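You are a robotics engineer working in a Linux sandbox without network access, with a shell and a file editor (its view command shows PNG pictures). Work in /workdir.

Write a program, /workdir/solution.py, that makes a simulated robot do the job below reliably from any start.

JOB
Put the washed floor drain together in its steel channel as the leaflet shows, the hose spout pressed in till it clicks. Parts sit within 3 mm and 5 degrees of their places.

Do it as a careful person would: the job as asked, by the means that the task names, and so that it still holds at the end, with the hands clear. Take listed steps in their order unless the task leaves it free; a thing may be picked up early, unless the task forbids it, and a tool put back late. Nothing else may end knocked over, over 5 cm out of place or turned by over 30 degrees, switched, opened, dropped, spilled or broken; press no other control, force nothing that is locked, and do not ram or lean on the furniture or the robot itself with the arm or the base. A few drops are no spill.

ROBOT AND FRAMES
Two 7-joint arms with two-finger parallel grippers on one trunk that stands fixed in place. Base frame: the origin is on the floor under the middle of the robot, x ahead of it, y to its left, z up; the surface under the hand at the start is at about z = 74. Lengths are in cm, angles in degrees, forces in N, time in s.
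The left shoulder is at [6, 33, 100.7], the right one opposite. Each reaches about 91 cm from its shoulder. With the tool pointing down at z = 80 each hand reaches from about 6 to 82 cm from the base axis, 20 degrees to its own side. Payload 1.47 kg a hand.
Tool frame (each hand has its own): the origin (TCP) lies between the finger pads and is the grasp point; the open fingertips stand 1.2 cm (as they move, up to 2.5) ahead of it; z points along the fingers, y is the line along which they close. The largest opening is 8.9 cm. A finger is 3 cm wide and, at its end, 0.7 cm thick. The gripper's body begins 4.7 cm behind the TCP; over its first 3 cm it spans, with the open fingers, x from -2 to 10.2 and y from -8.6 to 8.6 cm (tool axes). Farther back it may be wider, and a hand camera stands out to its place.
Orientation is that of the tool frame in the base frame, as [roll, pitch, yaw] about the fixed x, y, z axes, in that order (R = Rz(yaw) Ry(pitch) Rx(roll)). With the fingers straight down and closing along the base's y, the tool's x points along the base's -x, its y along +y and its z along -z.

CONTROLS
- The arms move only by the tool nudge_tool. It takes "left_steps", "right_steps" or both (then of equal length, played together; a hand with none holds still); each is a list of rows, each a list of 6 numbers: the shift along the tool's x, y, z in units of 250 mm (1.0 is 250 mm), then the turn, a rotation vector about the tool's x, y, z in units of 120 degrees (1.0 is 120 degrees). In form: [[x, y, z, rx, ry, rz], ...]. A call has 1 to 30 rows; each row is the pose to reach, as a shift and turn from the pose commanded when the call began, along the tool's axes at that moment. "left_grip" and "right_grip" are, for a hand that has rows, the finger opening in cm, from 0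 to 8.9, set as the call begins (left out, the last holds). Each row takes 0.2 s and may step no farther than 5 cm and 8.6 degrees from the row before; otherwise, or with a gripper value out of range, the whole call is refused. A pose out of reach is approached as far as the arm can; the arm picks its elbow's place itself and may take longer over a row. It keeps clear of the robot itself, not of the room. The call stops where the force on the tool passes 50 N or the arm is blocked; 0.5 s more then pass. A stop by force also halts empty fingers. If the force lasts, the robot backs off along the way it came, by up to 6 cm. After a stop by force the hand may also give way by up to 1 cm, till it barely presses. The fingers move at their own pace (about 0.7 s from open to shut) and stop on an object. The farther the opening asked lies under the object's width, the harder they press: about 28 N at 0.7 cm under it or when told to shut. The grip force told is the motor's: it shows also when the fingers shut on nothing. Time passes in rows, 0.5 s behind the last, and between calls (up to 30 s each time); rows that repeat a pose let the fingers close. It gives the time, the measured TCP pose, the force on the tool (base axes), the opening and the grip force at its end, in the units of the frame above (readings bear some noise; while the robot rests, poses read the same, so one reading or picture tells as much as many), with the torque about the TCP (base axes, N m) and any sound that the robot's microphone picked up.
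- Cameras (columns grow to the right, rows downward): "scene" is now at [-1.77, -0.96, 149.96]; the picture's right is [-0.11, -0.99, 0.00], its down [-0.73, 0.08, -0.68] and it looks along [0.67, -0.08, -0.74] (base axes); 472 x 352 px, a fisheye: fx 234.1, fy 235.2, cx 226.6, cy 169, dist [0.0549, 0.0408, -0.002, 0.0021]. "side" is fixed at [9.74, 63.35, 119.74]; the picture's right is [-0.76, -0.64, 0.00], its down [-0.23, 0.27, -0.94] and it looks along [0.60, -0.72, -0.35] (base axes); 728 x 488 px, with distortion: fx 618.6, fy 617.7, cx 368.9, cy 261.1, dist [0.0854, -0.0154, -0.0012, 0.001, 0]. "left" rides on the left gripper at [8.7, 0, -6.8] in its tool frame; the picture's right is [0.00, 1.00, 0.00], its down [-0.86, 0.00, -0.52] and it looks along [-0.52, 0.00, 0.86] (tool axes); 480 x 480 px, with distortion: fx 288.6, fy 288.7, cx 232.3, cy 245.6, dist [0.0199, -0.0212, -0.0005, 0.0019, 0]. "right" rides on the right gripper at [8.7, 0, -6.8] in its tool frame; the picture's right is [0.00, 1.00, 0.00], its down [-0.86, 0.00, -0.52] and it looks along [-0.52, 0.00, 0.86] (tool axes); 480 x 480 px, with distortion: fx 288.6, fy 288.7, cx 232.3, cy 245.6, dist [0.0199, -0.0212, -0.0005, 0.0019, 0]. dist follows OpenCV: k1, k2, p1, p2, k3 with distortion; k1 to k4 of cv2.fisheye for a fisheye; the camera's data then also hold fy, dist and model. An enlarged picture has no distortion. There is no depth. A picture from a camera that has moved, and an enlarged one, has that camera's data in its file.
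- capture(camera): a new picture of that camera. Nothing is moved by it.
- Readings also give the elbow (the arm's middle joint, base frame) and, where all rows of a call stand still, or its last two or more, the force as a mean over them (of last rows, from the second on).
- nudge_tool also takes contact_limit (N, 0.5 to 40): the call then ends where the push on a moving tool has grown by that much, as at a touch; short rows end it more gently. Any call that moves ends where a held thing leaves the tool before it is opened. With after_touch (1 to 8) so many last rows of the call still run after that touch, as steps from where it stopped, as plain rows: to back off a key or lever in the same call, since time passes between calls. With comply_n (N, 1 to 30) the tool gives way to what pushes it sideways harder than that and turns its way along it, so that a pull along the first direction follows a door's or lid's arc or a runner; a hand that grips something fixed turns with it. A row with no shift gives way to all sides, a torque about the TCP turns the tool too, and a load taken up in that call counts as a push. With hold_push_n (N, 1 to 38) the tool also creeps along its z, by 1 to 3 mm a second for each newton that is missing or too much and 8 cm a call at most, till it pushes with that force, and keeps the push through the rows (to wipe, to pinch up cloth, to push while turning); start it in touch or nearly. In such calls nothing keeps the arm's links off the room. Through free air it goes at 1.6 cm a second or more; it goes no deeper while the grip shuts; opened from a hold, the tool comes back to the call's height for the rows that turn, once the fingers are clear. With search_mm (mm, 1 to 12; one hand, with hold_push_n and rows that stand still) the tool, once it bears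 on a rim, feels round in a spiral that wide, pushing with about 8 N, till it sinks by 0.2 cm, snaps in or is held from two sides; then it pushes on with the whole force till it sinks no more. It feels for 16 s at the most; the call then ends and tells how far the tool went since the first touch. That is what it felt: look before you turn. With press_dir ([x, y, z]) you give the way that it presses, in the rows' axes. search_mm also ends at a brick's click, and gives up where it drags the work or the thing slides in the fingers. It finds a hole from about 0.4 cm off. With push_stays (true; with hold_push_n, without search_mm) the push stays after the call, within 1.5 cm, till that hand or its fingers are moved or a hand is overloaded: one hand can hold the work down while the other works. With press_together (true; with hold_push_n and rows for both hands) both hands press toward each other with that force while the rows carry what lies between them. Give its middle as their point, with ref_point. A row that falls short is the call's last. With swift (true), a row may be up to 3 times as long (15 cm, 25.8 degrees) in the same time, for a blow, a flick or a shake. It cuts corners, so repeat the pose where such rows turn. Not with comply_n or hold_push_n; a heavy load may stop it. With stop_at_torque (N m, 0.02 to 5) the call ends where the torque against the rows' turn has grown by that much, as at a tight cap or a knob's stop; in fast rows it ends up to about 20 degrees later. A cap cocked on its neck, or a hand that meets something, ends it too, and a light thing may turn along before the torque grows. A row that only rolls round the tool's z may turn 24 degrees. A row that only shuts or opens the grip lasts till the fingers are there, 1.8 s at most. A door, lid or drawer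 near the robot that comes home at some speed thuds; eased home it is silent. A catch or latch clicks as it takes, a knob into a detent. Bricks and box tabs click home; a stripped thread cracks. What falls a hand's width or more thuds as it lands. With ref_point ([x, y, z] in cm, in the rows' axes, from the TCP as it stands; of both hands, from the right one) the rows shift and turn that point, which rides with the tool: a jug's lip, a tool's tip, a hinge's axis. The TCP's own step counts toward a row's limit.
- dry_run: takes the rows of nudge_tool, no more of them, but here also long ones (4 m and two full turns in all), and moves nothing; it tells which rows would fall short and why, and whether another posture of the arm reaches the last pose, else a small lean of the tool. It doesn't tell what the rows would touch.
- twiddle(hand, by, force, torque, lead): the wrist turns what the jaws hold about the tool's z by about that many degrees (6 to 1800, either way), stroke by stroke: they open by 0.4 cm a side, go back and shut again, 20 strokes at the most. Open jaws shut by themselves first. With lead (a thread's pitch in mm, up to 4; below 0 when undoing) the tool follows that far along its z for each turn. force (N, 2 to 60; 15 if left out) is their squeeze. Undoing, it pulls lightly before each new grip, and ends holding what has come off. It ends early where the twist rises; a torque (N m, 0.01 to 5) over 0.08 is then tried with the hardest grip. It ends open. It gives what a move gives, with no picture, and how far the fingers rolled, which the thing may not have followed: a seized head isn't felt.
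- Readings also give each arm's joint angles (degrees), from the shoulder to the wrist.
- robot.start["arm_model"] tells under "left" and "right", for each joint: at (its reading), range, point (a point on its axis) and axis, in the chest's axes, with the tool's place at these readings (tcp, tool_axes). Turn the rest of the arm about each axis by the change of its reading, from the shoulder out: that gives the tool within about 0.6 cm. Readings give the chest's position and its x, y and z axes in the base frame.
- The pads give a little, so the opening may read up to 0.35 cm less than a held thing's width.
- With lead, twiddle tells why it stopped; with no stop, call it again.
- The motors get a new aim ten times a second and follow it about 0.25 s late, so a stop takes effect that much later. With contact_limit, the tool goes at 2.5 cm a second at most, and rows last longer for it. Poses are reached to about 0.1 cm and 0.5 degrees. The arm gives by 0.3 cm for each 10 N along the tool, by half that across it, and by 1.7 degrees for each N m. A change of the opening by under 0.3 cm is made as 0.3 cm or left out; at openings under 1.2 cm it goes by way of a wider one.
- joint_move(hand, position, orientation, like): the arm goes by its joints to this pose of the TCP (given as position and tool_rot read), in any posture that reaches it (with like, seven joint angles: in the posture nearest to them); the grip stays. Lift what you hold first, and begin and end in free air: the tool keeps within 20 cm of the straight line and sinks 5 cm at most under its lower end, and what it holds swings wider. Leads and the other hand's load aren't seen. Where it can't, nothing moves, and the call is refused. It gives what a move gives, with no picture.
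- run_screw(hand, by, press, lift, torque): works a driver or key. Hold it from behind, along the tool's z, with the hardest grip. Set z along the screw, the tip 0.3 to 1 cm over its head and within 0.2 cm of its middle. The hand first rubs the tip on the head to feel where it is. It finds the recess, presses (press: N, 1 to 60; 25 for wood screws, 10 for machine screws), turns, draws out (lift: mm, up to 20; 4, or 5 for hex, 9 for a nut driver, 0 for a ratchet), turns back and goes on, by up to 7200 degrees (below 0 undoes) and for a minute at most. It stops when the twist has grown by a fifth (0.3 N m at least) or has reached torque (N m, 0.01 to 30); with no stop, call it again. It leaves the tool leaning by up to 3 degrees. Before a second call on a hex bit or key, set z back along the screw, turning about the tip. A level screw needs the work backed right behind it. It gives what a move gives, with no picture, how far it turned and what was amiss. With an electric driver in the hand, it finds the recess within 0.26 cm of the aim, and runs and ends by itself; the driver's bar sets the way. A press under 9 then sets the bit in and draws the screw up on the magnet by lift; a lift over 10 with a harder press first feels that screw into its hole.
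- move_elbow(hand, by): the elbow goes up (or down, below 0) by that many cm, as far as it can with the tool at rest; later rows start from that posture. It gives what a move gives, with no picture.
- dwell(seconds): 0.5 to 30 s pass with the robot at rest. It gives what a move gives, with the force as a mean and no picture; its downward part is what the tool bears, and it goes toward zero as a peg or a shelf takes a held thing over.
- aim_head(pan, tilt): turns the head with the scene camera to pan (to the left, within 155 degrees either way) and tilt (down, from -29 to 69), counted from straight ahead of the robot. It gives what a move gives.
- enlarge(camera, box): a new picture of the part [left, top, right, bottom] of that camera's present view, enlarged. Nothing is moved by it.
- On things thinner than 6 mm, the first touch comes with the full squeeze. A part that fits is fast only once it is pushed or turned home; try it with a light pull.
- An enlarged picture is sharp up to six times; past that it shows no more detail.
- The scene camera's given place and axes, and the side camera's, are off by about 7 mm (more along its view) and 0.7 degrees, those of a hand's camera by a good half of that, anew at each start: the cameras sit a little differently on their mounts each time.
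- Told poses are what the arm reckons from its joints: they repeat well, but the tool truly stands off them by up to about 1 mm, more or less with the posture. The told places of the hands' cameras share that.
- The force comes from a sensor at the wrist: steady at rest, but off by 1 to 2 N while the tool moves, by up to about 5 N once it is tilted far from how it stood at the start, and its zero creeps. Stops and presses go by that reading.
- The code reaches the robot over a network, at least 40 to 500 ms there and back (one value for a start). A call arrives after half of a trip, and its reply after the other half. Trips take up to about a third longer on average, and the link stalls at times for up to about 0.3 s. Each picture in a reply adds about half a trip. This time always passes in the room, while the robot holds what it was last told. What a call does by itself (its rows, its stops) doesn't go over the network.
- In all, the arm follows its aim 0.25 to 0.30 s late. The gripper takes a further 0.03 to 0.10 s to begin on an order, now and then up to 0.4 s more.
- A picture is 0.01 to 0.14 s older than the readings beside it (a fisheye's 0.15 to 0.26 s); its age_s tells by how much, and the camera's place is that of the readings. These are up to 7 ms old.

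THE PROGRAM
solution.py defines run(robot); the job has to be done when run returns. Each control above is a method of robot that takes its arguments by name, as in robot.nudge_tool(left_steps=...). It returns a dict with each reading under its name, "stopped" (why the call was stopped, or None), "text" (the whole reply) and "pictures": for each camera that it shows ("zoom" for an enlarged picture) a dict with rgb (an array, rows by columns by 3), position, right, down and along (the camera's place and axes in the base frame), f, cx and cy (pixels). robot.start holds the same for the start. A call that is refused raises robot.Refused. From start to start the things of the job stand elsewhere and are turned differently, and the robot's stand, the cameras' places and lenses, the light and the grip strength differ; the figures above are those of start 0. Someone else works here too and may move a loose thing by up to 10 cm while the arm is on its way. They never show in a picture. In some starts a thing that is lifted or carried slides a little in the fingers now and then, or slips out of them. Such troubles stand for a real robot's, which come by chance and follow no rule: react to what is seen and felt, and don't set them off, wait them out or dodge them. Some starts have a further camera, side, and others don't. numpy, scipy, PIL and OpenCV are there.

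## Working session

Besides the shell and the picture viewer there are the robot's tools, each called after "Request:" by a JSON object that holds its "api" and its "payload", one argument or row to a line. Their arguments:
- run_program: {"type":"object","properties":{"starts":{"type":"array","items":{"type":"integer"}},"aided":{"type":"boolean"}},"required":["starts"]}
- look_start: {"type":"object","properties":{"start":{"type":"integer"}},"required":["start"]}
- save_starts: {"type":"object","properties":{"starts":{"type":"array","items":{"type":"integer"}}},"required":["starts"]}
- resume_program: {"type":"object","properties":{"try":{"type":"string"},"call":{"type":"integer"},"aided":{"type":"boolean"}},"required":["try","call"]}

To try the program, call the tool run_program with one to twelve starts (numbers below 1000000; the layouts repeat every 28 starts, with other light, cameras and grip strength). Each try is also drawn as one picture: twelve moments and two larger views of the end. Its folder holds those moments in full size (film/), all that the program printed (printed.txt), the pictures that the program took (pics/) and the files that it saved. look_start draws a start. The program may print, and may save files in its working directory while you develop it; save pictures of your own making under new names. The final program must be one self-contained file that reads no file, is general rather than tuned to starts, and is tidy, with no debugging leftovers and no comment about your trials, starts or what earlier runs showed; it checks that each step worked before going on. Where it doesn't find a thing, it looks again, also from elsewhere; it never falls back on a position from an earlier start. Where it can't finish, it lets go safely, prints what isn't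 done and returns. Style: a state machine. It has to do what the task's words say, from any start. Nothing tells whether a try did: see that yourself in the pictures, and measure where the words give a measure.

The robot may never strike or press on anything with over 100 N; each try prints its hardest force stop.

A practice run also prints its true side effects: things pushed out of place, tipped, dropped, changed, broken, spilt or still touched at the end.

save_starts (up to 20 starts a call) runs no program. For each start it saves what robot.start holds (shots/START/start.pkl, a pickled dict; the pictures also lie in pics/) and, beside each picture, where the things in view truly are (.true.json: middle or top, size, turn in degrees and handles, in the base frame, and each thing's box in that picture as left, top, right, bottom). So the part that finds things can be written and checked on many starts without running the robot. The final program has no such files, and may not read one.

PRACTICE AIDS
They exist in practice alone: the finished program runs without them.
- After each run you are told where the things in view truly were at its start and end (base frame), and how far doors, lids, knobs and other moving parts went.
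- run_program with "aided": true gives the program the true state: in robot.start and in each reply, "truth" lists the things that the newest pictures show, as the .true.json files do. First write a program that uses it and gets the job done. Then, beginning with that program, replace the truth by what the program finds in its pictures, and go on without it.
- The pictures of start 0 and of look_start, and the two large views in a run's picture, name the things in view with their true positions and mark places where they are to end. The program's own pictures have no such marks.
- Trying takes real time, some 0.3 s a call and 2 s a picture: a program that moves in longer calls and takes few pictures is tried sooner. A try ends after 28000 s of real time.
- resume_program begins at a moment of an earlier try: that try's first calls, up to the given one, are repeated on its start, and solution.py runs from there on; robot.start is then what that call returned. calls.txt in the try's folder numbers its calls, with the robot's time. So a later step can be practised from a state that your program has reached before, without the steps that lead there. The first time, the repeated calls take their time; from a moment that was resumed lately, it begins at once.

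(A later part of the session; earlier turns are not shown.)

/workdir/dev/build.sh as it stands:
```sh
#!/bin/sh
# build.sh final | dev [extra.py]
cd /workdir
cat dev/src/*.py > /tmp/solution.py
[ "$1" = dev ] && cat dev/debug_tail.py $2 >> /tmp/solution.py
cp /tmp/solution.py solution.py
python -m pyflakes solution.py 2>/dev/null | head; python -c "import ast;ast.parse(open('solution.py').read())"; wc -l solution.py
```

```bash
cd /workdir; sed -n 1,470p dev/src/60_job.py
```

```text
# ---------------------------------------------------------------- the job

class State(Enum):
    PREPARE = auto()
    SURVEY = auto()
    CALIBRATE = auto()
    TAKE_STOCK = auto()
    NEXT_PART = auto()
    SEARCH = auto()
    FIND = auto()
    PLAN = auto()
    MAKE_ROOM = auto()
    DRAW_NEAR = auto()
    PICK = auto()
    INSPECT = auto()
    HAND_OVER = auto()
    PUT_DOWN = auto()
    SEAT = auto()
    CHECK = auto()
    PRESS = auto()
    REVIEW = auto()
    PUSH_BACK = auto()
    RECOVER = auto()
    LET_GO = auto()
    FINISH = auto()
    END = auto()


AFTER_TROUBLE = {State.PUSH_BACK: State.FINISH, State.LET_GO: State.FINISH, State.FINISH: State.END}


@dataclass
class Move:
    """A planned step: the state that carries it out, with the hand, the grip, the pose and the route that it needs."""
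    cost: float = np.inf
    state: State = None
    hand: Hand = None
    grip: Grip = None
    target: np.ndarray = None
    route: np.ndarray = None


def cheapest(moves):
    return min(moves, key=lambda move: move.cost, default=Move())


@dataclass
class Effort:
    """What has been tried with the present part, so that no failure is repeated in the same way."""
    clicks: int = 0             # those heard before it
    steps: int = 0
    troubles: int = 0
    troubles_in_hand: int = 0
    searches: int = 0
    presses: int = 0
    last_seen: np.ndarray = None
    picks: list = field(default_factory=list)
    refusing_seats: list = field(default_factory=list)
    false_spots: list = field(default_factory=list)
    poor_views: list = field(default_factory=list)


TABLE = 74
# Where a hand looks over the table from, round by round: x, y (to its own side), z, heading (outward), lean.
OVERVIEWS = ((50, 20, 112, 0, 42), (56, 38, 111, -10, 36), (44, 24, 112, 0, 12), (44, 46, 112, 20, 40),
             (42, 4, 112, 0, 36), (62, 14, 111, 0, 22))
HEAD_PANS = (0, 12, -12)
CALIBRATION_LEANS = ((45, 55), (0, 10), (0, 10), (0, 10), (45, 55))
GLIMPSED, SURE, PLAIN = 1.2, 1.4, 1.9   # scores by which a thing counts as seen from afar, from close by, beyond doubt
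SUPPORTED = 0.36                        # the share of its outline that has to show where a thing is expected
# How a held part may have slid: along the tool's x and z, and about its y.
SMALL_SLIPS = ((0, 0, 0), (0, 0, 14), (0, 0, -14), (0.6, 0, 0), (-0.6, 0, 0), (0, 0.6, 0))
LARGE_SLIPS = tuple(product((0, -1.2, 1.2), (0, 1), (0, -20, 20, -40, 40, -65, 65)))
NUDGES = ((0, 0), (0, 0.15), (0, -0.15), (0.15, 0), (-0.15, 0))
PUSHES = (24, 33, 40)
GIVE = 0.07                             # how far arm and fingers give, in cm for each newton
GRIP_ERROR = 0.15                       # by how much a grip may turn out tighter at the seat than it was planned
SHOVE = 4                               # how far the channel is pushed at a time to make room
ASTRAY = 4.5                            # from farther off its place than this, it is pushed back in the end
DRAW = 6                                # how far a part is drawn nearer at a time
MOST_STEPS = 100                        # for one part
MOST_SETBACKS = 4                       # how often the job goes back to a part that was done


class Job:
    def __init__(self, robot):
        self.link = Link(robot)
        self.hands = left, right = Hand(self.link, 'left'), Hand(self.link, 'right')
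        left.other, right.other = right, left
        self.table = TABLE
        self.leaflet, self.channel = Thing(KINDS['leaflet']), Thing(KINDS['channel'])
        self.parts = [Thing(KINDS[name]) for name in ORDER]
        self.lid = self.grate, _ = self.parts[-2:]
        self.hand, self.part, self.move, self.effort = left, None, None, Effort()
        self.overviews, self.rounds, self.setbacks, self.calibrated, self.lost = [], 0, 0, False, False
        self.shoved = np.zeros(3)

    def run(self, state=State.PREPARE):
        while state is not State.END:
            self.effort.steps += 1
            if self.effort.steps > MOST_STEPS and state is not State.FINISH:
                state = State.LET_GO
            try:
                state = getattr(self, state.name.lower())()
            except (Trouble, ValueError, IndexError, cv2.error) as trouble:     # also a degenerate view or plan
                print(f'{state.name}: {trouble}')
                self.lost |= isinstance(trouble, Lost)
                state = AFTER_TROUBLE.get(state, State.RECOVER)
        missing = [part.kind.name for part in self.parts if not part.done]
        print('Not done: ' + ', '.join(missing) if missing else 'The drain is put together.')

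    # ---- what is known

    def others(self, *things):
        return [t for t in (self.leaflet, self.channel, *self.parts) if t.pose is not None and t not in things]

    def scene(self, *without):
        return Scene(self.table, self.others(*without, *(hand.load for hand in self.hands)))

    @property
    def drain(self):
        return [self.channel] + [part for part in self.parts if part.done]

    @property
    def cover(self):
        """The thing by which the drain's place is told: the grate once it is on, till then the channel."""
        return self.grate if self.grate.done else self.channel

    @property
    def free_seats(self):
        """The poses in the channel's frame that the present part may end in."""
        kind = self.part.kind
        taken = [part.seat for part in self.drain if part.kind is kind]
        return np.concatenate([seat @ kind.spins for seat in kind.seats if all(apart(seat, T)[0] > 1 for T in taken)])

    @property
    def out_of_turn(self):
        """Whether a part that comes before the present one has to be done again."""
        return not all(part.done for part in self.parts[:self.parts.index(self.part)])

    @property
    def clicked(self):
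        return self.link.clicks > self.effort.clicks

    def misfit(self, part):
        """A part's shift from its seat, and its angle to it."""
        T = inv(self.channel.pose) @ part.pose
        angle = apart(part.seat, T)[1] if part.kind.spin else angle_between(T[:3, 2], UP)
        return put(T, part.shape.middle) - put(part.seat, part.shape.middle), angle

    def entered(self, part):
        """Whether a part stands in the guide that leads to its seat."""
        off, angle = self.misfit(part)
        return norm(off[:2]) < 0.8 and off[2] < part.kind.mouth + 0.3 and angle < 16

    def place_drain(self, T):
        """Takes T for the cover's pose, and moves the whole drain with it."""
        cover = self.cover
        T = min(T @ cover.kind.spins, key=lambda spun: apart(spun, cover.pose)[1])
        self.channel.pose = flattened(T if cover is self.channel else T @ inv(cover.seat))
        for part in self.drain[1:]:
            part.pose = self.channel.pose @ part.seat

    def nearest_hand(self, point):
        return min(self.hands, key=lambda hand: norm(point - hand.arm.shoulder) - 5 * (hand is self.hand))

    def use(self, hand):
        """Makes this the working hand and parks the other one, after making way for it if need be."""
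        self.hand, other = hand, hand.other
        if not (other.parked or hand.parked) and other.way_to(other.home, self.scene().aloft()) is None:
            hand.park(self.scene())
        other.park(self.scene())
        return hand

    # ---- measuring and handling

    def take_overviews(self):
        x, y, z, heading, lean = OVERVIEWS[self.rounds % len(OVERVIEWS)]
        self.rounds += 1
        self.overviews = []
        for hand in (self.hand, self.hand.other):
            goal = shift(x, y * hand.arm.side, z) @ aim(heading * hand.arm.side, lean)
            self.use(hand).travel(goal, self.scene(), WIDEST)
            self.overviews.append(hand.look())
            if hand.camera.table_tint is None:
                hand.camera.table_tint = np.median(self.overviews[-1].tint()[0][100:300].reshape(-1, 2), axis=0)

    def score(self, kind, T, views, others):
        """How well the views bear out a thing, less what speaks against that place."""
        middle = put(T, kind.shape.middle)
        disproved = sum(norm(middle - spot) < 2.5 for spot in self.effort.false_spots)
        colourless = kind.colour == 'grey' and kind.seats and middle[2] > self.table + 6
        absurd = len(views) > 1 and self.calibrated and not Scene(self.table, others).bears(kind.shape, T)
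        return judge(kind, T, views, others) - 0.3 * disproved + 0.3 * bool(colourless) - 0.6 * absurd

    def spot(self, things, spread):
        """Looks for these things in the overviews; the best matches get their places first."""
        others, found = self.others(), []
        for kind, view in product(dict.fromkeys(thing.kind for thing in things), self.overviews):
            for T in search(kind, view, np.array([62, view.eye[1], self.table]), 45, others, spread):
                found.append((self.score(kind, T, self.overviews, others), Thing(kind, T)))
        for score, match in sorted(found, key=lambda pair: -pair[0]):
            wanted = [thing for thing in things if thing.kind is match.kind and thing.pose is None]
            if score > GLIMPSED and wanted and not any(match.overlaps(other) for other in self.others()):
                wanted[0].pose = match.pose

    def spot_leaflet(self):
        """Looks for the leaflet, whose print faces the robot, with the head's camera: only that one sees all of it."""
        kind, others = self.leaflet.kind, self.others(self.leaflet)
        self.link.call('aim_head', pan=HEAD_PANS[self.rounds % len(HEAD_PANS)], tilt=44)
        picture = self.link.call('enlarge', camera='scene', box=[100, 45, 355, 300])['pictures']['zoom']
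        view = View.of(picture, Camera(), np.vstack([hand.balls for hand in self.hands]))
        matcher = Matcher(view, kind, np.array([85, 0, self.table]), others)
        rests = np.array([kind.resting(*kind.tilts, heading) for heading in range(-40, 41, 8)])
        guesses = [matcher.best(shift(85, y, self.table + z) @ rests, 15)[1]
                   for y, z in product((-25, 0, 25), (0, -2.5, 2.5))]
        T, support = best_fit(LEAFLET, guesses, [view], others, (3, 3, 3, 0.02, 0.02, 0.3))
        if support > SUPPORTED and judge(kind, T, [view], others) > SURE:
            self.leaflet.pose = shift(*T[:2, 3], self.table) @ kind.resting(*kind.tilts, heading_of(T))

    def measure_leaflet(self):
        """Draws the leaflet's pose onto the overviews, which show its foot."""
        leaflet = self.leaflet
        if leaflet.pose is not None:
            guesses = [shift(x, y, 0) @ leaflet.pose for x, y in product((0, -2, 2), repeat=2)]
            T, support = best_fit(LEAFLET, guesses, self.overviews, self.others(leaflet), ON_TABLE)
            leaflet.pose = T if support > SUPPORTED + 0.14 else leaflet.pose

    def ranked(self, poses, views):
        """Poses of the present part with their scores, the likeliest first."""
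        kind, others = self.part.kind, self.others(self.part)
        scored = [(self.score(kind, T, views, others), T) for T in poses
                  if not any(Thing(kind, T).overlaps(other) for other in others if other.kind is kind)]
        return sorted(scored, key=lambda pair: -pair[0]) or [(0, None)]

    def refitted(self, ranking, views, spread):
        """The best of a ranking's first poses once they are fitted to all these views, with its score."""
        shape, others = self.part.shape, self.others(self.part)
        poses = [best_fit(shape, [T], views, others, spread)[0] for score, T in ranking[:4] if score]
        return self.ranked(poses, views)[0]

    def measure_drain(self, views, least=SUPPORTED):
        cover = self.cover
        T, support = best_fit(cover.shape, [cover.pose], views, self.others(cover), LEVEL)
        if support < (least if apart(T, cover.pose)[0] < 0.3 else SUPPORTED):
            raise Trouble('the channel is not where it was')
        self.place_drain(T)

    def search_drain(self, view, spread):
        """The cover's pose in a view, wherever it may have been moved; None if it does not show."""
        cover, others = self.cover, self.others(*self.drain)
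        poses = search(cover.kind, view, cover.pose[:3, 3], 14, others, spread, 2)
        poses.append(best_fit(cover.shape, [cover.pose], [view], others, spread)[0])
        T = max(poses, key=lambda T: judge(cover.kind, T, [view], others))
        if fit(cover.shape, T, [view], others, spread, FINE)[1] > SUPPORTED:
            return min(T @ cover.kind.spins, key=lambda spun: apart(spun, cover.pose)[1])
        return None

    def forget_lid(self):
        """Takes it that the grate is off, and the spout with it."""
        for part in self.lid:
            part.pose, part.done = None, False

    def shows_bare(self, view):
        """Whether the basket or a comb shows plainly, as neither does under the grate."""
        return any(judge(part.kind, part.pose, [view], self.others(part, *self.lid)) > GLIMPSED
                   for part in self.drain[1:] if not part.kind.pusher and part not in self.lid)

    def spot_loose_grate(self, view):
        """Looks whether the grate lies askew on the channel and hides it."""
        grate, others = self.grate, self.others(self.grate, *self.drain)
        if self.part not in self.lid or any(hand.load is grate for hand in self.hands):
            return False
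        poses = search_tumbled(grate.kind, view, put(self.channel.pose, [(x, 0, 11.6) for x in (-7, 7)]), 8, others)
        T, support = best_fit(GRATE, poses, [view], others, LOOSE)
        if support > SUPPORTED + 0.08:
            if grate.done:
                self.forget_lid()
            grate.pose = T
        return grate.pose is T

    def locate_drain(self, hand):
        """Finds the drain afresh, in two views that agree; returns them."""
        views, found = [], []
        for _ in range(4):
            views.append(hand.look_at(self.channel.top, self.scene(), views, margin=2 if found else 12))
            if self.grate.done and self.shows_bare(views[-1]):
                self.forget_lid()
            T = self.search_drain(views[-1], LEVEL)
            if T is None and self.spot_loose_grate(views[-1]):
                T = self.search_drain(views[-1], LEVEL)
            if T is not None:
                found = [view for view in found if apart(T, self.cover.pose)[0] < 1] + views[-1:]
                self.place_drain(T)
            if len(found) == 2:
                self.measure_drain(found)
                return found
        raise Trouble('the channel does not show')

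    def measure_load(self, hand, views):
        """Finds how the held part sits in the fingers."""
        part, tool = hand.load, hand.pose
        for slips in (SMALL_SLIPS, LARGE_SLIPS):
            guesses = [tool @ shift(x, 0, z) @ turn('y', a) @ inv(hand.grip.pose) for x, z, a in slips]
            T, support = best_fit(part.shape, guesses, views, self.others(part), IN_HAND, tool[:3, :3])
            if support > SUPPORTED + 0.08:
                break
        if support < SUPPORTED:
            raise Trouble(f'the {part.kind.name} does not show in the fingers')
        part.pose, hand.grip = T, replace(hand.grip, pose=inv(T) @ tool)

    def leave(self, climb):
        """Lets go and rises; a part that clings to a finger is gripped again."""
        hand, part = self.hand, self.part
        hand.release(hand.grip.width + LOOSENING)
        inward = put(inv(hand.grip.pose), part.shape.middle)[1]
        if abs(inward) > 1.5 and not part.kind.spin:
            hand.move(hand.pose @ shift(0, np.sign(inward) * LOOSENING / 2, 0))
            hand.set_fingers(hand.grip.width + 2 * LOOSENING)
            if part.middle[2] < self.table + 3:     # a leaning finger stays wedged in the bore till it is set upright
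                tips = hand.pose @ shift(0, 0, fingertip(hand.width))
                hand.feel(shift(tips[:3, 3]) @ aim(heading_of(tips)) @ inv(tips) @ hand.pose, 8, 0.3)
        hand.rise(3)
        view, others = hand.look(part.middle + 1.5 * UP, part.shape.radius + 3), self.others(part)
        stayed = fit(part.shape, part.pose, [view], others, LOOSE)
        hanging = [hand.pose @ shift(0, y, 0) @ inv(hand.grip.pose) for y in (0, -LOOSENING, LOOSENING)]
        came = best_fit(part.shape, hanging, [view], others, LOOSE)
        if came[1] > max(stayed[1], SUPPORTED) and came[0][2, 3] - part.pose[2, 3] > 2:
            part.pose = hanging[0]
            hand.take(part, hand.grip)
            raise Trouble(f'the {part.kind.name} clings to a finger')
        hand.rise(climb - 3)

    def shove(self):
        """Pushes the channel along as planned, and finds it again."""
        hand, start = self.use(self.move.hand), self.move.target
        hand.travel(shift(0, 0, 6) @ start, self.scene(), WIDEST)
        if not hand.feel(start, 6, 0.4):
            raise Trouble('the fingers met something')
        self.shoved += unit(self.move.route[:3, 3]) * SHOVE
        hand.feel(self.move.route @ start, 30, 0.25)
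        hand.move(start)
        self.locate_drain(hand)

    # ---- planning

    def plan_seat(self, hand, grip):
        if not grip.final:
            return Move()
        kind, seats = self.part.kind, self.free_seats
        scene = replace(self.scene(self.part), slack=GRIP_ERROR if hand.load else 0)
        places = self.channel.pose @ shift(0, 0, kind.entry - OVERRUN) @ seats
        detour = [apart(hand.pose, place @ grip.pose) @ (0.01, 0.004) * bool(hand.load) for place in places]
        refused = [sum(2 * (apart(seat, T) < (1, 20)).sum() for T in self.effort.refusing_seats) for seat in seats]
        climb = scene.climb(kind.shape, places[0])
        cost, i = plan_release(hand.arm, grip, places, scene, climb, np.add(detour, refused))
        return Move(cost, State.SEAT, hand, grip, None if i is None else seats[i])

    def seating_grips(self, hand):
        """A few different grips with which this hand could seat the part."""
        grips = [grip for grip in self.part.kind.grips if not grip.swivel]
        return distinct(grips, 4, lambda grip: np.isfinite(self.plan_seat(hand, grip).cost))

    def plan_hand_over(self, hand, grip, takes):
        kind, scene, moves = self.part.kind, self.scene(self.part), []
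        for take in takes:
            cost, place, taken = plan_handover(hand.arm, grip, hand.other.arm, take, kind, scene)
            if place is not None:
                moves.append(Move(3 + cost + taken.cost, State.HAND_OVER, hand, taken, place))
        return cheapest(moves)

    def plan_put_down(self, hand, grip):
        """The best way to lay the held part on a free spot: upright, else as it can rest, else to tip over."""
        kind, scene, moves = self.part.kind, self.scene(self.part), []
        spots = np.array([(x, y, self.table + 2) for x, y in product(range(36, 69, 4), range(-40, 41, 4))], float)
        room = Scene(-np.inf, scene.things).room(dots(spots, kind.shape.radius), 7)
        cost = np.abs(spots[:, :2] - (46, 10 * hand.arm.side)).sum(1) / 6 - room
        spots = spots[np.argsort(np.where(room > 1, cost, np.inf))[:min((room > 1).sum(), 12):2]]
        ways = [(12 if tilt else 6, [T @ kind.spins for T in rests]) for tilt, rests in zip(kind.tilts, kind.rests)]
        held = [kind.grounded(aim(heading, 10) @ inv(grip.pose)) for heading in range(0, 360, 20)]
        tips = Scene(0, []).room(placed(sweep(grip.width), held[0] @ grip.pose)).min()
        ways.append((16, shift(0, 0, max(0.2 - tips, 0)) @ held))
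        for penalty, rests in ways:
            places = np.array([shift(x, y, self.table) @ rests for x, y, _ in spots]).reshape(-1, 4, 4)
            places = places[(places @ grip.pose)[:, 2, 2] < -0.4]
            if len(places):
                aside = np.abs(places[:, 1, 3]) / 30
                cost, i = plan_release(hand.arm, grip, shift(0, 0, 0.15) @ places, scene, HEADROOM + 1.8, aside)
                moves.append(Move(cost + penalty, State.PUT_DOWN, hand, grip, None if i is None else places[i]))
        return cheapest(moves)

    def plan_regrip(self, hand, grip, takes):
        """The best way to a new grip: one of those that the other hand takes, or any after laying the part down."""
        return cheapest([self.plan_hand_over(hand, grip, takes), self.plan_put_down(hand, grip)])

    def plan_shove(self, gain, spared):
        """The best way to push the channel along with both fingers, past the spared things; gain rates each shift."""
        scene, moves = self.scene(), []
        for heading, hand in product((0, 90, 180, 270), self.hands):
            frame = self.channel.pose @ turn('z', heading)
            way = frame[:3, 0] * SHOVE
            if gain(way) < 0.5 or Scene(-np.inf, spared).room(self.channel.swept(way)).min() < 0.3:
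                continue
            side = frame @ shift(-CHANNEL.half[heading // 90 % 2] - 2.6, 0, 7.8)
            poses = np.array([side @ aim(back, lean) @ shift(0, 0, -fingertip(WIDEST))
                              for back, lean in product((0, 180), (0, 12, -12))])
            push = shift(frame[:3, 0] * (SHOVE + 1))
            tightness, strain = partial(scene.tightness, [WIDEST]), hand.arm.solve(push @ poses)[1]
            cost, i, _ = best_pose(hand.arm, poses, scene, tightness, [route(6)], strain)
            if i is not None:
                cost += 16 - gain(way) + 15 * (norm(self.shoved + way) > ASTRAY)
                moves.append(Move(cost, State.MAKE_ROOM, hand, None, poses[i], push))
        return cheapest(moves)

    def plan_room(self):
        """The best way to push the channel off the part, which its feet may graze."""
        part, to_channel = self.part, inv(self.channel.pose)
        points = put(part.pose, part.shape.sparse)

        def gain(way):
            grazed = cKDTree(self.channel.swept(way)[:, :3]).query(points)[0] < 0.6
            before, after = (beside(put(to_channel, [part.middle - p])) for p in (0, way))
            return (after - before - 8 * grazed.mean()) * (norm(self.shoved + way) < ASTRAY + SHOVE)

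        if points[:, 2].max() > self.table + 7 or beside(put(to_channel, points)) > 7:
            return Move()
        return self.plan_shove(gain, self.others(part, *self.drain))

    def plan_draw(self):
        """The best way to draw the part nearer over the table: the grate under both fingertips, others between them."""
        def tightness(poses):
            return scene.tightness((opening, 3), poses) + Scene(-np.inf, [part]).tightness([opening], poses[:1])

        part, scene, moves = self.part, self.scene(self.part), []
        opening = 3 if part is self.grate else WIDEST
        for hand, bearing in product(self.hands, (0, -30, 30, -55, 55)):
            x, y, _ = part.middle - hand.arm.shoulder
            heading = np.degrees(np.arctan2(y, x))
            way = turn('z', heading + bearing)[:3, 0] * -DRAW
            if Scene(-np.inf, scene.things).room(part.swept(way)).min() < 0.5:
                continue
            if part is self.grate:
                spots = put(part.pose, list(product(range(-12, 13, 3), (-4.4, 0, 4.4), (0.9,))))
            else:
                spots = [(*(part.middle + 0.7 * unit(way))[:2], self.table + 0.4)]
            poses = np.array([shift(p) @ fingertips(heading + swing, lean, 3)
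                              for p, swing, lean in product(spots, (0, -25, 25, -50, 50), range(14, 48, 3))])
            lever = np.abs(np.cross(unit(way), poses[:, :3, 3] - part.middle)[:, 2])
            cost, i, _ = best_pose(hand.arm, poses, scene, tightness, [np.vstack([route(4, way), route(6)])], lever / 4)
            if i is not None:
                grip = Grip(inv(part.pose) @ poses[i], opening)
                moves.append(Move(cost + abs(bearing) / 20, State.DRAW_NEAR, hand, grip, poses[i], shift(way)))
        return cheapest(moves)

    def picks(self, grips, worth=lambda: np.inf):
        """The ways to take the part with these grips, as long as they cost less than is worth it."""
        part, scene = self.part, self.scene(self.part)
        routes = [route(scene.climb(part.shape, part.pose), aside) for aside in ways_out(part, self.channel)]
        for grip, hand in product(grips, self.hands if routes else ()):
            if grip.cost >= worth():
                return
            cost, goal, shifts = plan_pick(hand.arm, part, grip, scene, routes, self.effort.picks)
            if grip.cost + cost < worth():
                yield Move(grip.cost + cost, State.PICK, hand, grip, goal, shifts)

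    def plan_detour(self, grips, best):
        """The best of these picks that leads on to a new grip, if it is better than best."""
        picks = sorted(self.picks(grips), key=lambda pick: pick.cost)
```

```bash
cd /workdir; sed -n 470,880p dev/src/60_job.py
```

```text
        picks = sorted(self.picks(grips), key=lambda pick: pick.cost)
        for hand in self.hands:
            own = {id(pick.grip): pick for pick in picks if pick.hand is hand}
            takes = self.seating_grips(hand.other) if own else []
            for grip in distinct((pick.grip for pick in own.values()), 6):
                pick = own[id(grip)]
                if pick.cost + 3 < best.cost:
                    best = cheapest([best, replace(pick, cost=pick.cost + self.plan_regrip(hand, grip, takes).cost)])
        return best

    # ---- states

    def prepare(self):
        for hand in self.hands:
            hand.swing(hand.home)
        return State.SURVEY

    def survey(self):
        for hand in (self.hand, self.hand.other):
            hand.park(self.scene())
        self.channel.pose = None
        self.spot_leaflet()
        self.take_overviews()
        self.spot([self.channel], ROUGHLY_LEVEL)
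        if self.channel.pose is None or (self.leaflet.pose is None and self.rounds < 3):
            return State.SURVEY
        return State.CALIBRATE

    def calibrate(self):
        """Learns from several views of the channel how each camera sits on its mount."""
        reference = None
        for hand in (self.hand, self.hand.other):
            self.use(hand)
            views, poses, poor = [], [], []
            while len(views) < len(CALIBRATION_LEANS):
                view = hand.look_at(self.channel.top, self.scene(), views + poor, leans=CALIBRATION_LEANS[len(views)])
                T = self.search_drain(view, ROUGHLY_LEVEL)
                if T is None and len(poor) < 3:
                    poor.append(view)
                elif T is None or (poses and apart(T, poses[0])[0] > 3):
                    raise Trouble('the channel is not where it was')
                else:
                    views.append(view)
                    poses.append(T)
            T = fit_mount(hand.camera, CHANNEL, views, poses)
            others, spread = self.others(self.channel), (1, 1, 1, 0.005, 0.005, 0.3)
            T, support = fit(CHANNEL, T, views, others, spread, FINE, camera=hand.camera)
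            if support < SUPPORTED:
                raise Trouble(f'the {hand.name} camera\'s views do not agree')
            if reference is not None and apart(T, reference)[0] < 0.4:
                hand.bias = hand.bias + reference[:3, 3] - T[:3, 3]
            else:
                reference = T
        self.place_drain(reference)
        self.table, self.calibrated, self.effort = reference[2, 3], True, Effort()
        return State.TAKE_STOCK

    def take_stock(self):
        """Finds what is still loose on the table in overviews; what is missing is looked for once more."""
        loose = [part for part in self.parts if not part.done]
        for part in loose:
            if part.pose is not None and part.middle[2] < self.table + 5:
                part.pose = None
        for _ in range(2):
            missing = [part for part in loose if part.pose is None]
            if missing:
                if not self.overviews:
                    self.take_overviews()
                self.measure_leaflet()
                self.spot([part for part in missing if part is self.grate], ON_TABLE)
                self.spot([part for part in missing if part is not self.grate], ON_TABLE)
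            self.overviews = []
        return State.FIND if self.part else State.NEXT_PART

    def next_part(self):
        waiting = [part for part in self.parts if not part.done]
        if not waiting:
            return State.PUSH_BACK
        going_back = self.part is not None and not self.part.done
        self.setbacks += going_back
        if self.setbacks > MOST_SETBACKS:
            return State.FINISH
        self.part, self.effort = waiting[0], Effort(self.link.clicks)
        return State.REVIEW if self.part is self.grate and not going_back and self.setbacks < 3 else State.FIND

    def search(self):
        """Looks for the part in turn around its last place, in the drain, all over the table and under the channel."""
        part, kind, effort, channel = self.part, self.part.kind, self.effort, self.channel.pose
        if part.pose is not None:
            effort.last_seen, part.pose = part.middle, None
        place, effort.searches = ('around', 'drain', 'table', 'under')[effort.searches % 4], effort.searches + 1
        if place == 'table' or effort.last_seen is None and effort.searches == 1:
            return State.TAKE_STOCK
        if place == 'around' and effort.last_seen is not None:
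            below = shift(*effort.last_seen[:2], self.table)
            points = put(below, [(7 + kind.shape.radius) * turn('z', a)[:3, 0] for a in range(0, 360, 20)])
            perches, reach = put(below, [0.45 * kind.shape.radius * UP]), 10
        elif place == 'under':
            points = put(channel, [(x, (-1) ** (effort.searches // 4) * 4.5, 2) for x in range(-14, 15, 2)])
            perches, reach = put(channel, [(x, 0, 2) for x in (-8, 8)]), 8
        else:
            points, height = self.channel.top, 13 if self.grate.done else 12 if part is self.grate else 9.3
            perches, reach = put(channel, [(x, 0, height) for x in (-11, -4, 4, 11)]), 5
        middle, others = points.mean(0), self.others(part)
        views = [self.use(self.nearest_hand(middle)).look_at(points, self.scene(), effort.poor_views[-3:], margin=8)]
        poses = search(kind, views[0], np.r_[middle[:2], self.table], 18, others)
        if place == 'drain' or self.ranked(poses, views)[0][0] < SURE:
            poses += search_tumbled(kind, views[0], perches, reach, others, 4 * len(perches))
        if place == 'drain':        # in any one view, its slots and edges may pass for the part
            views.append(self.hand.look_at(points, self.scene(), views, margin=8))
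            poses = [best_fit(kind.shape, [T], views, others, LOOSE)[0] for T in (*poses, *(channel @ kind.seats))]
        score, T = self.ranked(poses, views)[0]
        if score < GLIMPSED:
            effort.poor_views += views
            return State.SEARCH
        part.pose = T
        return State.FIND

    def find(self):
        """Looks at the part from two sides, to know where and how it lies."""
        part, kind, effort = self.part, self.part.kind, self.effort
        if self.out_of_turn:
            return State.NEXT_PART
        if part.pose is None:
            return State.SEARCH
        hand, others, middle = self.use(self.nearest_hand(part.middle)), self.others(part), part.middle
        views = [hand.look_at(part.top, self.scene(), effort.poor_views[-2:], margin=4)]
        resting = self.ranked(search(kind, views[0], np.r_[middle[:2], self.table], 4, others, count=2), views)
        tumbled = [(0, None)]
        if resting[0][0] < PLAIN:
            poses = search_tumbled(kind, views[0], [middle], 3, others, 5)
            tumbled = self.ranked(poses + [best_fit(kind.shape, [part.pose], views, others, LOOSE)[0]], views)
        score = max(resting[0][0], tumbled[0][0])
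        if score > GLIMPSED:
            part.pose = (resting if resting[0][0] == score else tumbled)[0][1]
            views.append(hand.look_at(part.top, self.scene(), views, margin=4))
            resting, tumbled = self.refitted(resting, views, LEVEL), self.refitted(tumbled, views, LOOSE)
            score, T = resting if resting[0] > tumbled[0] - 0.08 else tumbled
        if score < SURE:
            effort.false_spots.append(middle)
            effort.poor_views.append(views[0])
            part.pose = part.pose if effort.last_seen is None else None
            return State.SEARCH
        part.pose, effort.searches, effort.last_seen = T, 0, None
        part.seat = min(self.free_seats, key=lambda seat: apart(self.channel.pose @ seat, T) @ (1, 0.02))
        return State.CHECK if self.entered(part) else State.PLAN

    def plan(self):
        """Chooses hand and grip: one that also seats the part if it can be, else one that leads to such a grip."""
        grips, best = self.part.kind.grips, Move()
        for pick in self.picks([grip for grip in grips if grip.final], lambda: best.cost):
            best = cheapest([best, replace(pick, cost=pick.cost + self.plan_seat(pick.hand, pick.grip).cost)])
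        if best.cost > 8:
            best = self.plan_detour(grips, cheapest([best, self.plan_room()]))
        if best.cost > 12:
            best = self.plan_detour(self.part.pinches(), best)
        if np.isinf(best.cost) and self.part.middle[2] < self.table + 4:
            best = self.plan_draw()
        if np.isinf(best.cost):
            raise Trouble(f'there is no way to take the {self.part.kind.name}')
        self.move = best
        return best.state

    def make_room(self):
        """Pushes the channel off a part that lies too close to it to be taken."""
        self.shove()
        return State.FIND

    def draw_near(self):
        """Draws a part toward the robot when it lies too far off to be taken."""
        part, hand, start, way = self.part, self.use(self.move.hand), self.move.target, self.move.route
        opening = self.move.grip.width
        hand.travel(shift(0, 0, HEADROOM + 1.8) @ start, self.scene(), opening)
        if not hand.feel(shift(0, 0, 0.5 * (part is self.grate)) @ start, 6, 0.4):
            raise Trouble('the fingers met something')
        if part is not self.grate:
            hand.set_fingers(2 * part.shape.half[0] - 1)
            hand.feel(way @ hand.pose, 8, 0.4)
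            hand.set_fingers(opening)
        elif hand.feel(shift(0, 0, -1.6) @ start, 6, 0.15):
            raise Trouble('the grate is not where it was')
        else:
            down = (-UP @ hand.pose[:3, :3]).tolist()
            hand.play([hand.pose] * 3 + line(hand.pose, way @ hand.pose, 0.4, 2), hold_push_n=10, press_dir=down)
        part.pose = way @ part.pose
        hand.rise(4)
        return State.FIND

    def pick(self):
        part, grip, hand, effort = self.part, self.move.grip, self.use(self.move.hand), self.effort
        planned, relative, top = part.pose, inv(part.pose) @ self.move.target, self.move.route[-1]
        aside = top[:3, 3] * (1, 1, 0)
        hand.travel(top @ self.move.target, self.scene(), grip.opening)
        for stop in (aside if aside.any() else 3 * UP, 0 * UP, None):
            view = hand.look(part.middle, part.shape.radius + 1.5)
            part.pose, support = fit(part.shape, part.pose, [view], self.others(part), ON_TABLE)
            if support < SUPPORTED - 0.06 or (apart(part.pose, planned) > (0.8, 8)).any():
                part.pose = planned
                effort.picks.append(self.move.target)
                raise Lost(f'the {part.kind.name} is not where it was')
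            if stop is not None and not hand.feel(shift(stop) @ part.pose @ relative, 6, 0.5 if stop.any() else 0.3):
                effort.picks.append(self.move.target)
                raise Trouble('the fingers met something')
        hand.trim(part.pose @ relative)
        effort.picks.append(self.move.target)
        effort.clicks, effort.troubles_in_hand, effort.presses = self.link.clicks, 0, 0
        part.pose = part.swivelled(grip.swivel)
        hand.take(part, grip)
        for way in [aside + 0.3 * UP] * int(aside.any()) + [2 * UP]:
            if not hand.feel(shift(way) @ hand.pose, 12, 0.4):
                hand.release(grip.opening)
                raise Trouble(f'the {part.kind.name} is caught')
        hand.rise(top[2, 3] - 2)
        return State.INSPECT

    def inspect(self):
        """Looks at the part in the fingers and decides how it goes on from there."""
        hand, part = self.hand, self.part
        self.measure_load(hand, [hand.look(part.middle, part.shape.radius + 1.5)])
        self.move = self.plan_seat(hand, hand.grip)
        if np.isinf(self.move.cost):
            self.move = self.plan_regrip(hand, hand.grip, self.seating_grips(hand.other))
        if np.isinf(self.move.cost):
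            raise Trouble(f'there is no way on with the {part.kind.name}')
        return self.move.state

    def hand_over(self):
        part, grip, giver, taker = self.part, self.move.grip, self.use(self.hand), self.hand.other
        giver.travel(self.move.target @ giver.grip.pose, self.scene())
        taker.travel(part.pose @ grip.pose @ shift(0, 0, -STANDOFF), self.scene(), grip.opening)
        for back in (3, 0):
            self.measure_load(giver, [hand.look(part.middle, part.shape.radius + 1.5) for hand in self.hands])
            if (apart(part.pose, self.move.target) > (1, 10)).any():
                raise Trouble(f'the {part.kind.name} has slid in the fingers')
            if not taker.feel(part.pose @ grip.pose @ shift(0, 0, -back), 5, 0.3):
                raise Trouble('the hands met')
        taker.trim(part.pose @ grip.pose)
        taker.take(part, grip)
        self.hand = taker
        giver.release(giver.grip.opening)
        giver.move(giver.pose @ shift(0, 0, -STANDOFF))
        self.use(taker)
        return State.INSPECT

    def put_down(self):
        hand, place = self.use(self.hand), self.move.target
        hand.travel(shift(0, 0, HEADROOM + 1.8) @ place @ hand.grip.pose, self.scene())
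        if hand.feel(shift(0, 0, 1) @ place @ hand.grip.pose, 5, 0.5):
            hand.feel(shift(0, 0, -0.2) @ place @ hand.grip.pose, 4, 0.15)
        self.effort.picks.clear()
        self.leave(HEADROOM + 1.8)
        return State.FIND

    def seat(self):
        part, kind, hand = self.part, self.part.kind, self.use(self.hand)

        def goal(height, nudge=(0, 0)):
            return self.channel.pose @ shift(*nudge, height) @ part.seat @ hand.grip.pose

        def height():
            return part.pose[2, 3] - (self.channel.pose @ part.seat)[2, 3]

        part.seat = self.move.target
        climb = self.scene().climb(kind.shape, self.channel.pose @ part.seat)
        if kind.shape is GRATE:
            self.uncover_drain()
        hand.travel(goal(climb), self.scene())
        if kind.shape is not GRATE:
            self.measure_drain([hand.look()])
        for nudge in NUDGES:
            for above, force in ((kind.mouth + 0.6, 5), (kind.mouth + 0.6, None)):
                self.measure_load(hand, [hand.look(part.middle, kind.shape.radius + 1.5)])
                if (apart(hand.pose, goal(height())) > (1.2, 5)).any():
                    hand.rise(climb - height())
                    return State.INSPECT
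                if not force:
                    hand.trim(goal(above, nudge))
                elif not hand.feel(goal(above, nudge), force, 0.4):
                    raise Trouble(f'the {kind.name} met something on its way down')
            for force in (4.5, 11):
                free = hand.feel(goal(kind.entry - (0.15 if kind.entry else 0.7), nudge), force, 0.15)
                if free and not kind.entry and height() < -0.4:
                    raise Trouble(f'nothing bears the {kind.name}')
                if height() < kind.entry + 0.3:
                    self.leave(climb)
                    return State.CHECK
            hand.rise(kind.mouth + 0.6 - height())
        self.effort.refusing_seats.append(part.seat)
        raise Trouble(f'the {kind.name} does not go in')

    def uncover_drain(self):
        """Lets the free hand measure the channel, which the held grate hides from the other."""
        hand = self.hand
        if beside(put(inv(self.channel.pose) @ self.part.pose, GRATE.sparse)) < 0:
            hand.travel(shift(0, 20 * hand.arm.side, 0) @ hand.pose, self.scene())
        self.locate_drain(hand.other)
        self.use(hand)

    def check(self):
        """Measures the part against its place, from two sides."""
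        part, kind, hand, effort, views = self.part, self.part.kind, self.hand, self.effort, []
        for _ in range(2):
            views.append(hand.look_at(part.top, self.scene(), effort.poor_views[-2:] + views, margin=5))
        self.measure_drain(views, SUPPORTED - 0.12)
        seat = self.channel.pose @ part.seat
        guesses = seat, part.pose, shift(0, 0, kind.mouth) @ seat
        T, support = best_fit(kind.shape, guesses, views, self.others(part), LOOSE)
        if support < SUPPORTED:
            effort.poor_views += views
            raise Trouble(f'the {kind.name} does not show in its place')
        part.pose = T
        off, angle = self.misfit(part)
        snug = self.clicked if kind.clicks else off[2] < 0.1 and angle < 1.5
        if norm(off) < 0.26 and angle < 3.5 and (snug or not kind.pusher or effort.presses >= 2):
            part.done = True
            print(f'The {kind.name} sits within {10 * norm(off):.1f} mm and {angle:.1f} degrees of its place.')
            return State.NEXT_PART
        return State.PRESS if kind.pusher and self.entered(part) and effort.presses < len(PUSHES) else State.PLAN

    def press(self):
        """Pushes the part home with both fingertips, harder each time."""
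        part, kind, scene = self.part, self.part.kind, self.scene(self.part)
        opening, height = kind.pusher
        places, moves = self.channel.pose @ part.seat @ kind.spins, []
        for hand, lean in product(self.hands, (0, 10, 20)):
            tips = Grip(shift(0, 0, height) @ fingertips(0, lean, opening), opening)
            cost, i = plan_release(hand.arm, tips, places, scene, 7)
            if i is not None:
                cost += lean / 5 + (hand is not self.hand)
                moves.append(Move(cost, State.PRESS, hand, tips, places[i] @ tips.pose))
        if not moves:
            raise Trouble(f'the {kind.name} cannot be reached to press it')
        hand, home = self.use(cheapest(moves).hand), cheapest(moves).target
        relative, above = inv(self.channel.pose) @ home, max(self.misfit(part)[0][2], 0) + 0.7
        hand.travel(shift(0, 0, 7.5) @ home, self.scene(), opening)
        self.measure_drain([hand.look()])
        home = self.channel.pose @ relative
        hand.feel(shift(0, 0, above) @ home, 5, 0.4)
        for force in PUSHES[self.effort.presses:]:
            if hand.asked != opening:
                hand.set_fingers(opening)
            hand.trim(shift(0, 0, above) @ home)
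            hand.push(shift(0, 0, -0.3 - GIVE * force) @ home, force)
            hand.release(max(opening, hand.width) + LOOSENING)
            hand.move(shift(0, 0, above) @ home)
            if self.clicked or not kind.clicks:
                break
        self.effort.presses += 1
        hand.rise(7)
        part.pose = self.channel.pose @ part.seat
        return State.CHECK

    def review(self):
        """Before the grate hides them: are the basket and the combs still in their places?"""
        views = self.locate_drain(self.hand)
        for part in self.drain[1:]:
            if not part.kind.pusher:
                part.pose, support = fit(part.shape, part.pose, views, self.others(part), LOOSE)
                off, angle = self.misfit(part)
                part.done = support > SUPPORTED - 0.06 and norm(off) < 0.28 and angle < 4.5
        return State.FIND

    def push_back(self):
        """Brings the channel back to its place if it had to be pushed far."""
        if norm(self.shoved) <= ASTRAY:
            return State.FINISH
        self.move = self.plan_shove(lambda way: norm(self.shoved) - norm(self.shoved + way), self.others(*self.drain))
        if np.isinf(self.move.cost):
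            raise Trouble('the channel cannot be pushed back')
        self.shove()
        return State.PUSH_BACK

    def recover(self):
        """Gets the hands clear and looks afresh; a part that gives trouble in the fingers is laid down."""
        holder, effort = next((hand for hand in self.hands if hand.load), None), self.effort
        if not self.calibrated:
            return State.SURVEY
        if self.lost and self.part.pose is not None:
            effort.last_seen, effort.searches, self.part.pose = self.part.middle, 0, None
        for hand in self.hands:
            hand.back_off(self.scene())
        self.hand = holder or self.hand
        self.locate_drain(self.use(self.hand))
        self.lost, effort.troubles = False, effort.troubles + 1
        if holder:
            effort.troubles_in_hand += 1
            give_up = effort.troubles_in_hand % 3 == 0 or self.out_of_turn
            self.move = self.plan_put_down(holder, holder.grip) if give_up else Move()
            return self.move.state if np.isfinite(self.move.cost) else State.INSPECT
        return State.FIND if self.part and effort.troubles % 3 else State.TAKE_STOCK

    def let_go(self):
        """Lays down whatever is held."""
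        for hand in self.hands:
            if hand.load:
                self.hand, self.move = hand, self.plan_put_down(hand, hand.grip)
                if np.isfinite(self.move.cost):
                    self.put_down()
        return State.FINISH

    def finish(self):
        self.use(self.hand.other).park(self.scene())
        return State.END


def run(robot):
    Job(robot).run()
```

```bash
cd /workdir; ls runs | tail -20; ls runs/054*/ ; cat runs/054*/printed.txt | tail -40; cat /tmp/h1.py; cat dev/resume.py; cat dev/debug_tail.py; cat dev/drops2.py
```

```text
048_start37
048_start38
049_start45
049_start54
050_start27
050_start65
050_start66
050_start68
050_start69
050_start70
050_start71
050_start72
050_start75
050_start76
052_start27
053_start12
053_start13
053_start37
053_start38
054_start13
calls.txt
film
film.png
log.txt
pics
printed.txt
solution.py
start.pkl
v000.jpg
v000.pkl
v001.jpg
v001.pkl
v002.jpg
v002.pkl
v003.jpg
v003.pkl
v004.jpg
v004.pkl
v005.jpg
v005.pkl
v006.jpg
v006.pkl
v007.jpg
v007.pkl
v008.jpg
v008.pkl
v009.jpg
v009.pkl
open w 4.24 F 0.0 tcp [50.98 -1.42 84.33] [([52.9, -2.4, 80.6], 88)]
asked 2.6 w 2.65 F 0.1 tcp [50.98 -1.41 84.33] [([52.9, -2.4, 80.6], 88)]
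asked 2.2 w 2.05 F 1.7 tcp [50.97 -1.41 84.34] [([52.9, -2.4, 80.5], 86)]
asked 1.8 w 1.84 F 2.0 tcp [50.93 -1.53 84.37] [([52.9, -2.5, 80.5], 87)]
asked 1.4 w 1.49 F 5.8 tcp [50.94 -1.46 84.42] [([53.0, -2.5, 80.4], 86)]
waited w 1.35 F 0.0 tcp [50.92 -1.43 84.43] [([53.1, -2.6, 80.2], 68)]
lifted 2 w 1.35 F 0.0 tcp [50.93 -1.44 86.41] [([53.1, -2.5, 80.4], 69)]
lifted 8 w 1.35 F 0.0 tcp [50.9  -1.44 92.41] [([53.1, -2.5, 80.4], 69)]
waited w 1.35 F 0.2 tcp [50.9  -1.43 92.4 ] [([53.1, -2.5, 80.4], 69)]
asked 0.9 w 0.92 F 0.1 tcp [50.9  -1.43 92.4 ] [([53.1, -2.5, 80.4], 69)]
turned w 0.92 F 0.0 tcp [50.96 -1.42 92.48] [([53.1, -2.5, 80.4], 69)]
real 176 s, calls 151, pictures 11
def HOOK(job, state):
    hand = job.hands[1]; part = job.part
    def shot(label):
        v = hand.look(hand.pose[:3, 3] + hand.pose[:3, 2] * 3, 5)
        t = [x for x in hand.link.reading.get('truth') or [] if 'seal' in x['name']]
        print(label, 'w', hand.width, 'F', hand.read('grip_force'), 'tcp', hand.pose[:3, 3], [(x['centre'], x['tilt']) for x in t])
    shot('open')
    for w in (2.6, 2.2, 1.8, 1.4):
        hand.set_fingers(w); shot('asked %.1f' % w)
    job.link.call('dwell', seconds=3); shot('waited')
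    hand.feel(shift(0, 0, 2) @ hand.pose, 12, 0.4); shot('lifted 2')
    hand.rise(6); shot('lifted 8')
    job.link.call('dwell', seconds=10); shot('waited')
    hand.set_fingers(0.9); shot('asked 0.9')
    hand.move(hand.pose @ turn('y', 30)); shot('turned')
# resume.py RUN CALL STATE [hook.py] -> builds solution.py that continues from that snapshot (state: find/plan/inspect/check/press/next_part)
import sys, pickle, zlib, base64, glob, os, numpy as np
run=glob.glob(f'/workdir/runs/{sys.argv[1]}*')[0]; call=int(sys.argv[2]); name=sys.argv[3]
start=pickle.load(open(run+'/start.pkl','rb'))
start['pictures']={k:dict(v,rgb=v['rgb']*0) for k,v in start['pictures'].items() if k in('left','right')}
snap=pickle.load(open(sorted(f for f in glob.glob(f'{run}/s*_{name}.pkl') if int(os.path.basename(f)[1:4])<=call)[-1],'rb'))
open('/tmp/res.py','w').write('RESUME = %r\n'%base64.b64encode(zlib.compress(pickle.dumps((start,snap,name,call)))).decode()+(open(sys.argv[4]).read() if len(sys.argv)>4 else ''))
os.system('/workdir/dev/build.sh dev /tmp/res.py'); print(run)


# ======== dev only
import pickle, time, os, traceback
np.set_printoptions(precision=2, suppress=True, linewidth=170)
_N = {'floor drain leaflet': 'leaflet', 'drain channel': 'channel', 'drain seal': 'seal', 'drain grate': 'grate'}
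MAX_TROUBLES, MAX_REAL = 10, 4200
_D = dict(h='left', pending=[], n=0, job=None, log=open('log.txt', 'w'), t0=time.time(), state='', fits=[])
def _log(*a):
    print(*a, file=_D['log'], flush=True)
def _snapshot(job):
    return dict(things=[(t.kind.name, t.pose, t.seat, t.done) for t in (job.leaflet, job.channel, *job.parts)], table=job.table,
                part=job.parts.index(job.part) if job.part else None, hand=job.hand.name, calibrated=job.calibrated,
                hands={h.name: dict(mount=h.camera.mount, tint=h.camera.table_tint, bias=h.bias, load=bool(h.load), asked=h.asked,
                                    grip=h.grip and (h.grip.pose, h.grip.width, h.grip.final, h.grip.cost), pose=h.pose, q=h.posture) for h in job.hands})
def _restore(job, snap):
    for t, (_, t.pose, t.seat, t.done) in zip((job.leaflet, job.channel, *job.parts), snap['things']): pass
    job.table, job.calibrated, job.rounds = snap['table'], snap['calibrated'], 1
    job.part = None if snap['part'] is None else job.parts[snap['part']]
    for h in job.hands:
        d = snap['hands'][h.name]
        h.camera.mount, h.camera.table_tint, h.bias, h.asked = d['mount'], d['tint'], d['bias'], d['asked']
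        h.load, h.grip = job.part if d['load'] else None, d['grip'] and Grip(*d['grip'])
        if h.name == snap['hand']: job.hand = h
def _flush():
    job = _D['job']
    for n, view, truth, hand, before in _D['pending']:
        img = view.rgb.copy(); text = ''
        for t in job.others():
            try:
                for u, v in view.outline(t.shape, t.pose, job.others(t))[1]:
                    img[int(v + .5), int(u + .5)] = (255, 0, 0) if t is job.part else (0, 255, 255)
            except Exception:
                pass
            near = [x for x in truth or [] if _N.get(x['name'], x['name']) == t.kind.name]
            if near and (t is job.part or t is job.channel or _D['state'] == 'take_stock'):
                x = min(near, key=lambda x: norm(t.middle - x['centre']))
                c = put(t.pose, t.shape.cloud)
                text += ' | %s e%s tilt %.0f/%d' % (t.kind.name[-6:], t.middle - x['centre'], angle_between(t.pose[:3, 2], UP), x['tilt'])
        cv2.putText(img, '%d %s %s' % (n, _D['state'], hand), (4, 16), 0, 0.55, (255, 0, 255), 2)
        cv2.imwrite('v%03d.jpg' % n, img[..., ::-1], [1, 92])
        pickle.dump(dict(rgb=view.rgb, told=view.told, focus=view.focus, centre=view.centre, balls=view.balls, hand=hand, truth=truth,
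                         state=_D['state'], before=before, after=_snapshot(job)), open('v%03d.pkl' % n, 'wb'))
        _log('    v%d' % n, ' '.join(_D['fits'][-14:]), text)
        _D['fits'] = []
    _D['pending'] = []
_fit, _judge, _look, _call, _best = fit, judge, Hand.look, Link.call, best_fit
def best_fit(*a, **k):
    was = _D.get("judging"); _D["judging"] = True
    r = _best(*a, **k)
    _D["judging"] = was; _D["fits"].append("%.2f" % r[1])
    return r
def fit(*a, **k):
    r = _fit(*a, **k)
    if not _D.get('judging'): _D['fits'].append('%.2f' % r[1])
    return r
def judge(*a, **k):
    _D['judging'] = True
    r = _judge(*a, **k)
    _D['judging'] = False
    _D['fits'].append('J%.2f' % r)
    return r
def look(self, *a, **k):
    view = _look(self, *a, **k)
    _D['pending'].append((_D['n'], view, self.link.reading.get('truth'), self.name, _snapshot(_D['job']))); _D['n'] += 1
    return view
Hand.look = look
def call(self, control, **k):
    if control != 'enlarge': _flush()
    r = _call(self, control, **k)
    _D['calls'] = _D.get('calls', 0) + 1
    if control != 'enlarge':
        h = _D['h'] = k.get('hand') or ('left' if 'left_steps' in k else 'right' if 'right_steps' in k else _D['h'])
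        heard = [l for l in r['text'].split('\n') if 'heard' in l]
        _log('  c%d %s %s n%d%s t%.0f' % (_D['calls'], control[:5], h[0], len(k.get(h + '_steps', [])), ' L%g' % k['contact_limit'] if 'contact_limit' in k else '', r['clock']),
             np.array(r[h + '_position']), 'F', np.round(r[h + '_contact_force'], 1), 'w', r[h + '_width'], r[h + '_grip_force'], 'q', np.round(r[h + '_joint angles']).astype(int), (r['stopped'] or '').replace('the force on the tool changed by as much as was asked', 'TOUCH').replace('stopped in ', '')[:90], *heard)
    return r
Link.call = call
def _wrap(name):
    inner = getattr(Job, name)
    def outer(self):
        _D['job'], _D['state'] = self, name
        _D['same'] = _D.get('same', 0) + 1 if name in ('find', 'take_stock', 'survey', 'search') else 0
        if time.time() - _D['t0'] > MAX_REAL or _D["same"] > 24: raise SystemError('dev abort')
        _log('%s %s real %.0f call %d' % (name.upper(), self.part.kind.name if self.part else '', time.time() - _D['t0'], _D.get('calls', 0)))
        pickle.dump(_snapshot(self), open('s%03d_%s.pkl' % (_D.get('calls', 0), name), 'wb'))
        try:
            r = inner(self)
            if name in ('plan', 'inspect') and self.move.grip:
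                m = self.move; _log('  ->', m.state.name, m.hand.name, 'cost %.2f' % m.cost, 'grip', m.grip.pose[:3, 3], 'lean %.0f' % angle_between(m.grip.pose[:3, 2], -UP), 'w', m.grip.width)
            if name == 'calibrate':
                _log('  table', self.table, [(h.name, h.camera.mount[:3, 3], rotation_vector(np.eye(4), h.camera.mount), h.bias) for h in self.hands])
            return r
        except Trouble as e:
            _log('  TROUBLE', e); _D['troubles'] = _D.get('troubles', 0) + 1
            if _D['troubles'] > MAX_TROUBLES: raise SystemError('dev abort: ' + str(e))
            raise
        finally:
            _flush()
    setattr(Job, name, outer)
for _s in State:
    if _s is not State.END: _wrap(_s.name.lower())
def run(robot):
    state = State.PREPARE
    if 'RESUME' in globals():
        import base64, zlib
        start, snap, name, _D['calls'] = pickle.loads(zlib.decompress(base64.b64decode(RESUME)))
        class Proxy:
            def __getattr__(self, k): return start if k == 'start' else getattr(robot, k)
        job = Job(Proxy()); job.link.reading.update(robot.start); _restore(job, snap); state = State[name.upper()]
    else:
        job, start = Job(robot), dict(robot.start)
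    pickle.dump(start, open('start.pkl', 'wb'))
    try:
        _D['job'] = job
        if 'HOOK' in globals(): HOOK(job, state)
        else: job.run(state)
    except Exception:
        print(traceback.format_exc()[-(60 if 'dev abort' in traceback.format_exc() else 900):])
    print('real %.0f s, calls %d, pictures %d' % (time.time() - _D['t0'], _D.get('calls', 0), _D['n']))
# dev only: lets each part fall once over the channel
MAX_TROUBLES, MAX_REAL = 24, 4800
_play = Hand.play
def play(self, poses, opening=None, **options):
    job = _D['job']
    rng = _D.setdefault('rng', np.random.default_rng(SEED + int(abs(job.link.robot.start['left_position'][0]) * 100)))
    if self.load and opening is None and _D['state'] == 'seat' and 'contact_limit' not in options:
        i = job.parts.index(self.load)
        u = _D.setdefault('drops', {}).setdefault(i, rng.uniform() if i in WHICH else None)
        at = np.array([put(inv(job.channel.pose) @ T @ inv(self.grip.pose), self.load.shape.middle) for T in poses])
        far = norm(at[:, :2] - self.load.seat[:2, 3], axis=1)
        inside = np.flatnonzero((np.abs(at[:, 0]) < 15) & (np.abs(at[:, 1]) < 6.5) & (far < (0.6 if u is None or u < 0.3 else 0.6 + (u - 0.3) * 12)))
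        if u is not None and len(inside):
            _D['drops'][i] = None
            _play(self, poses[:inside[0] + 1])
            _log('  DROP', self.load.kind.name, put(inv(job.channel.pose), self.load.middle))
            for w, n in ((min(self.width + 2, 8.9), 4), (self.asked, 4)):
                self.link.call('nudge_tool', **{self.name + '_steps': [[0] * 6] * n, self.name + '_grip': float(w)})
            self.mind_loads()
            return _play(self, poses[inside[0]:])
    return _play(self, poses, opening, **options)
Hand.play = play
SEED, WHICH = 0, range(8)
```

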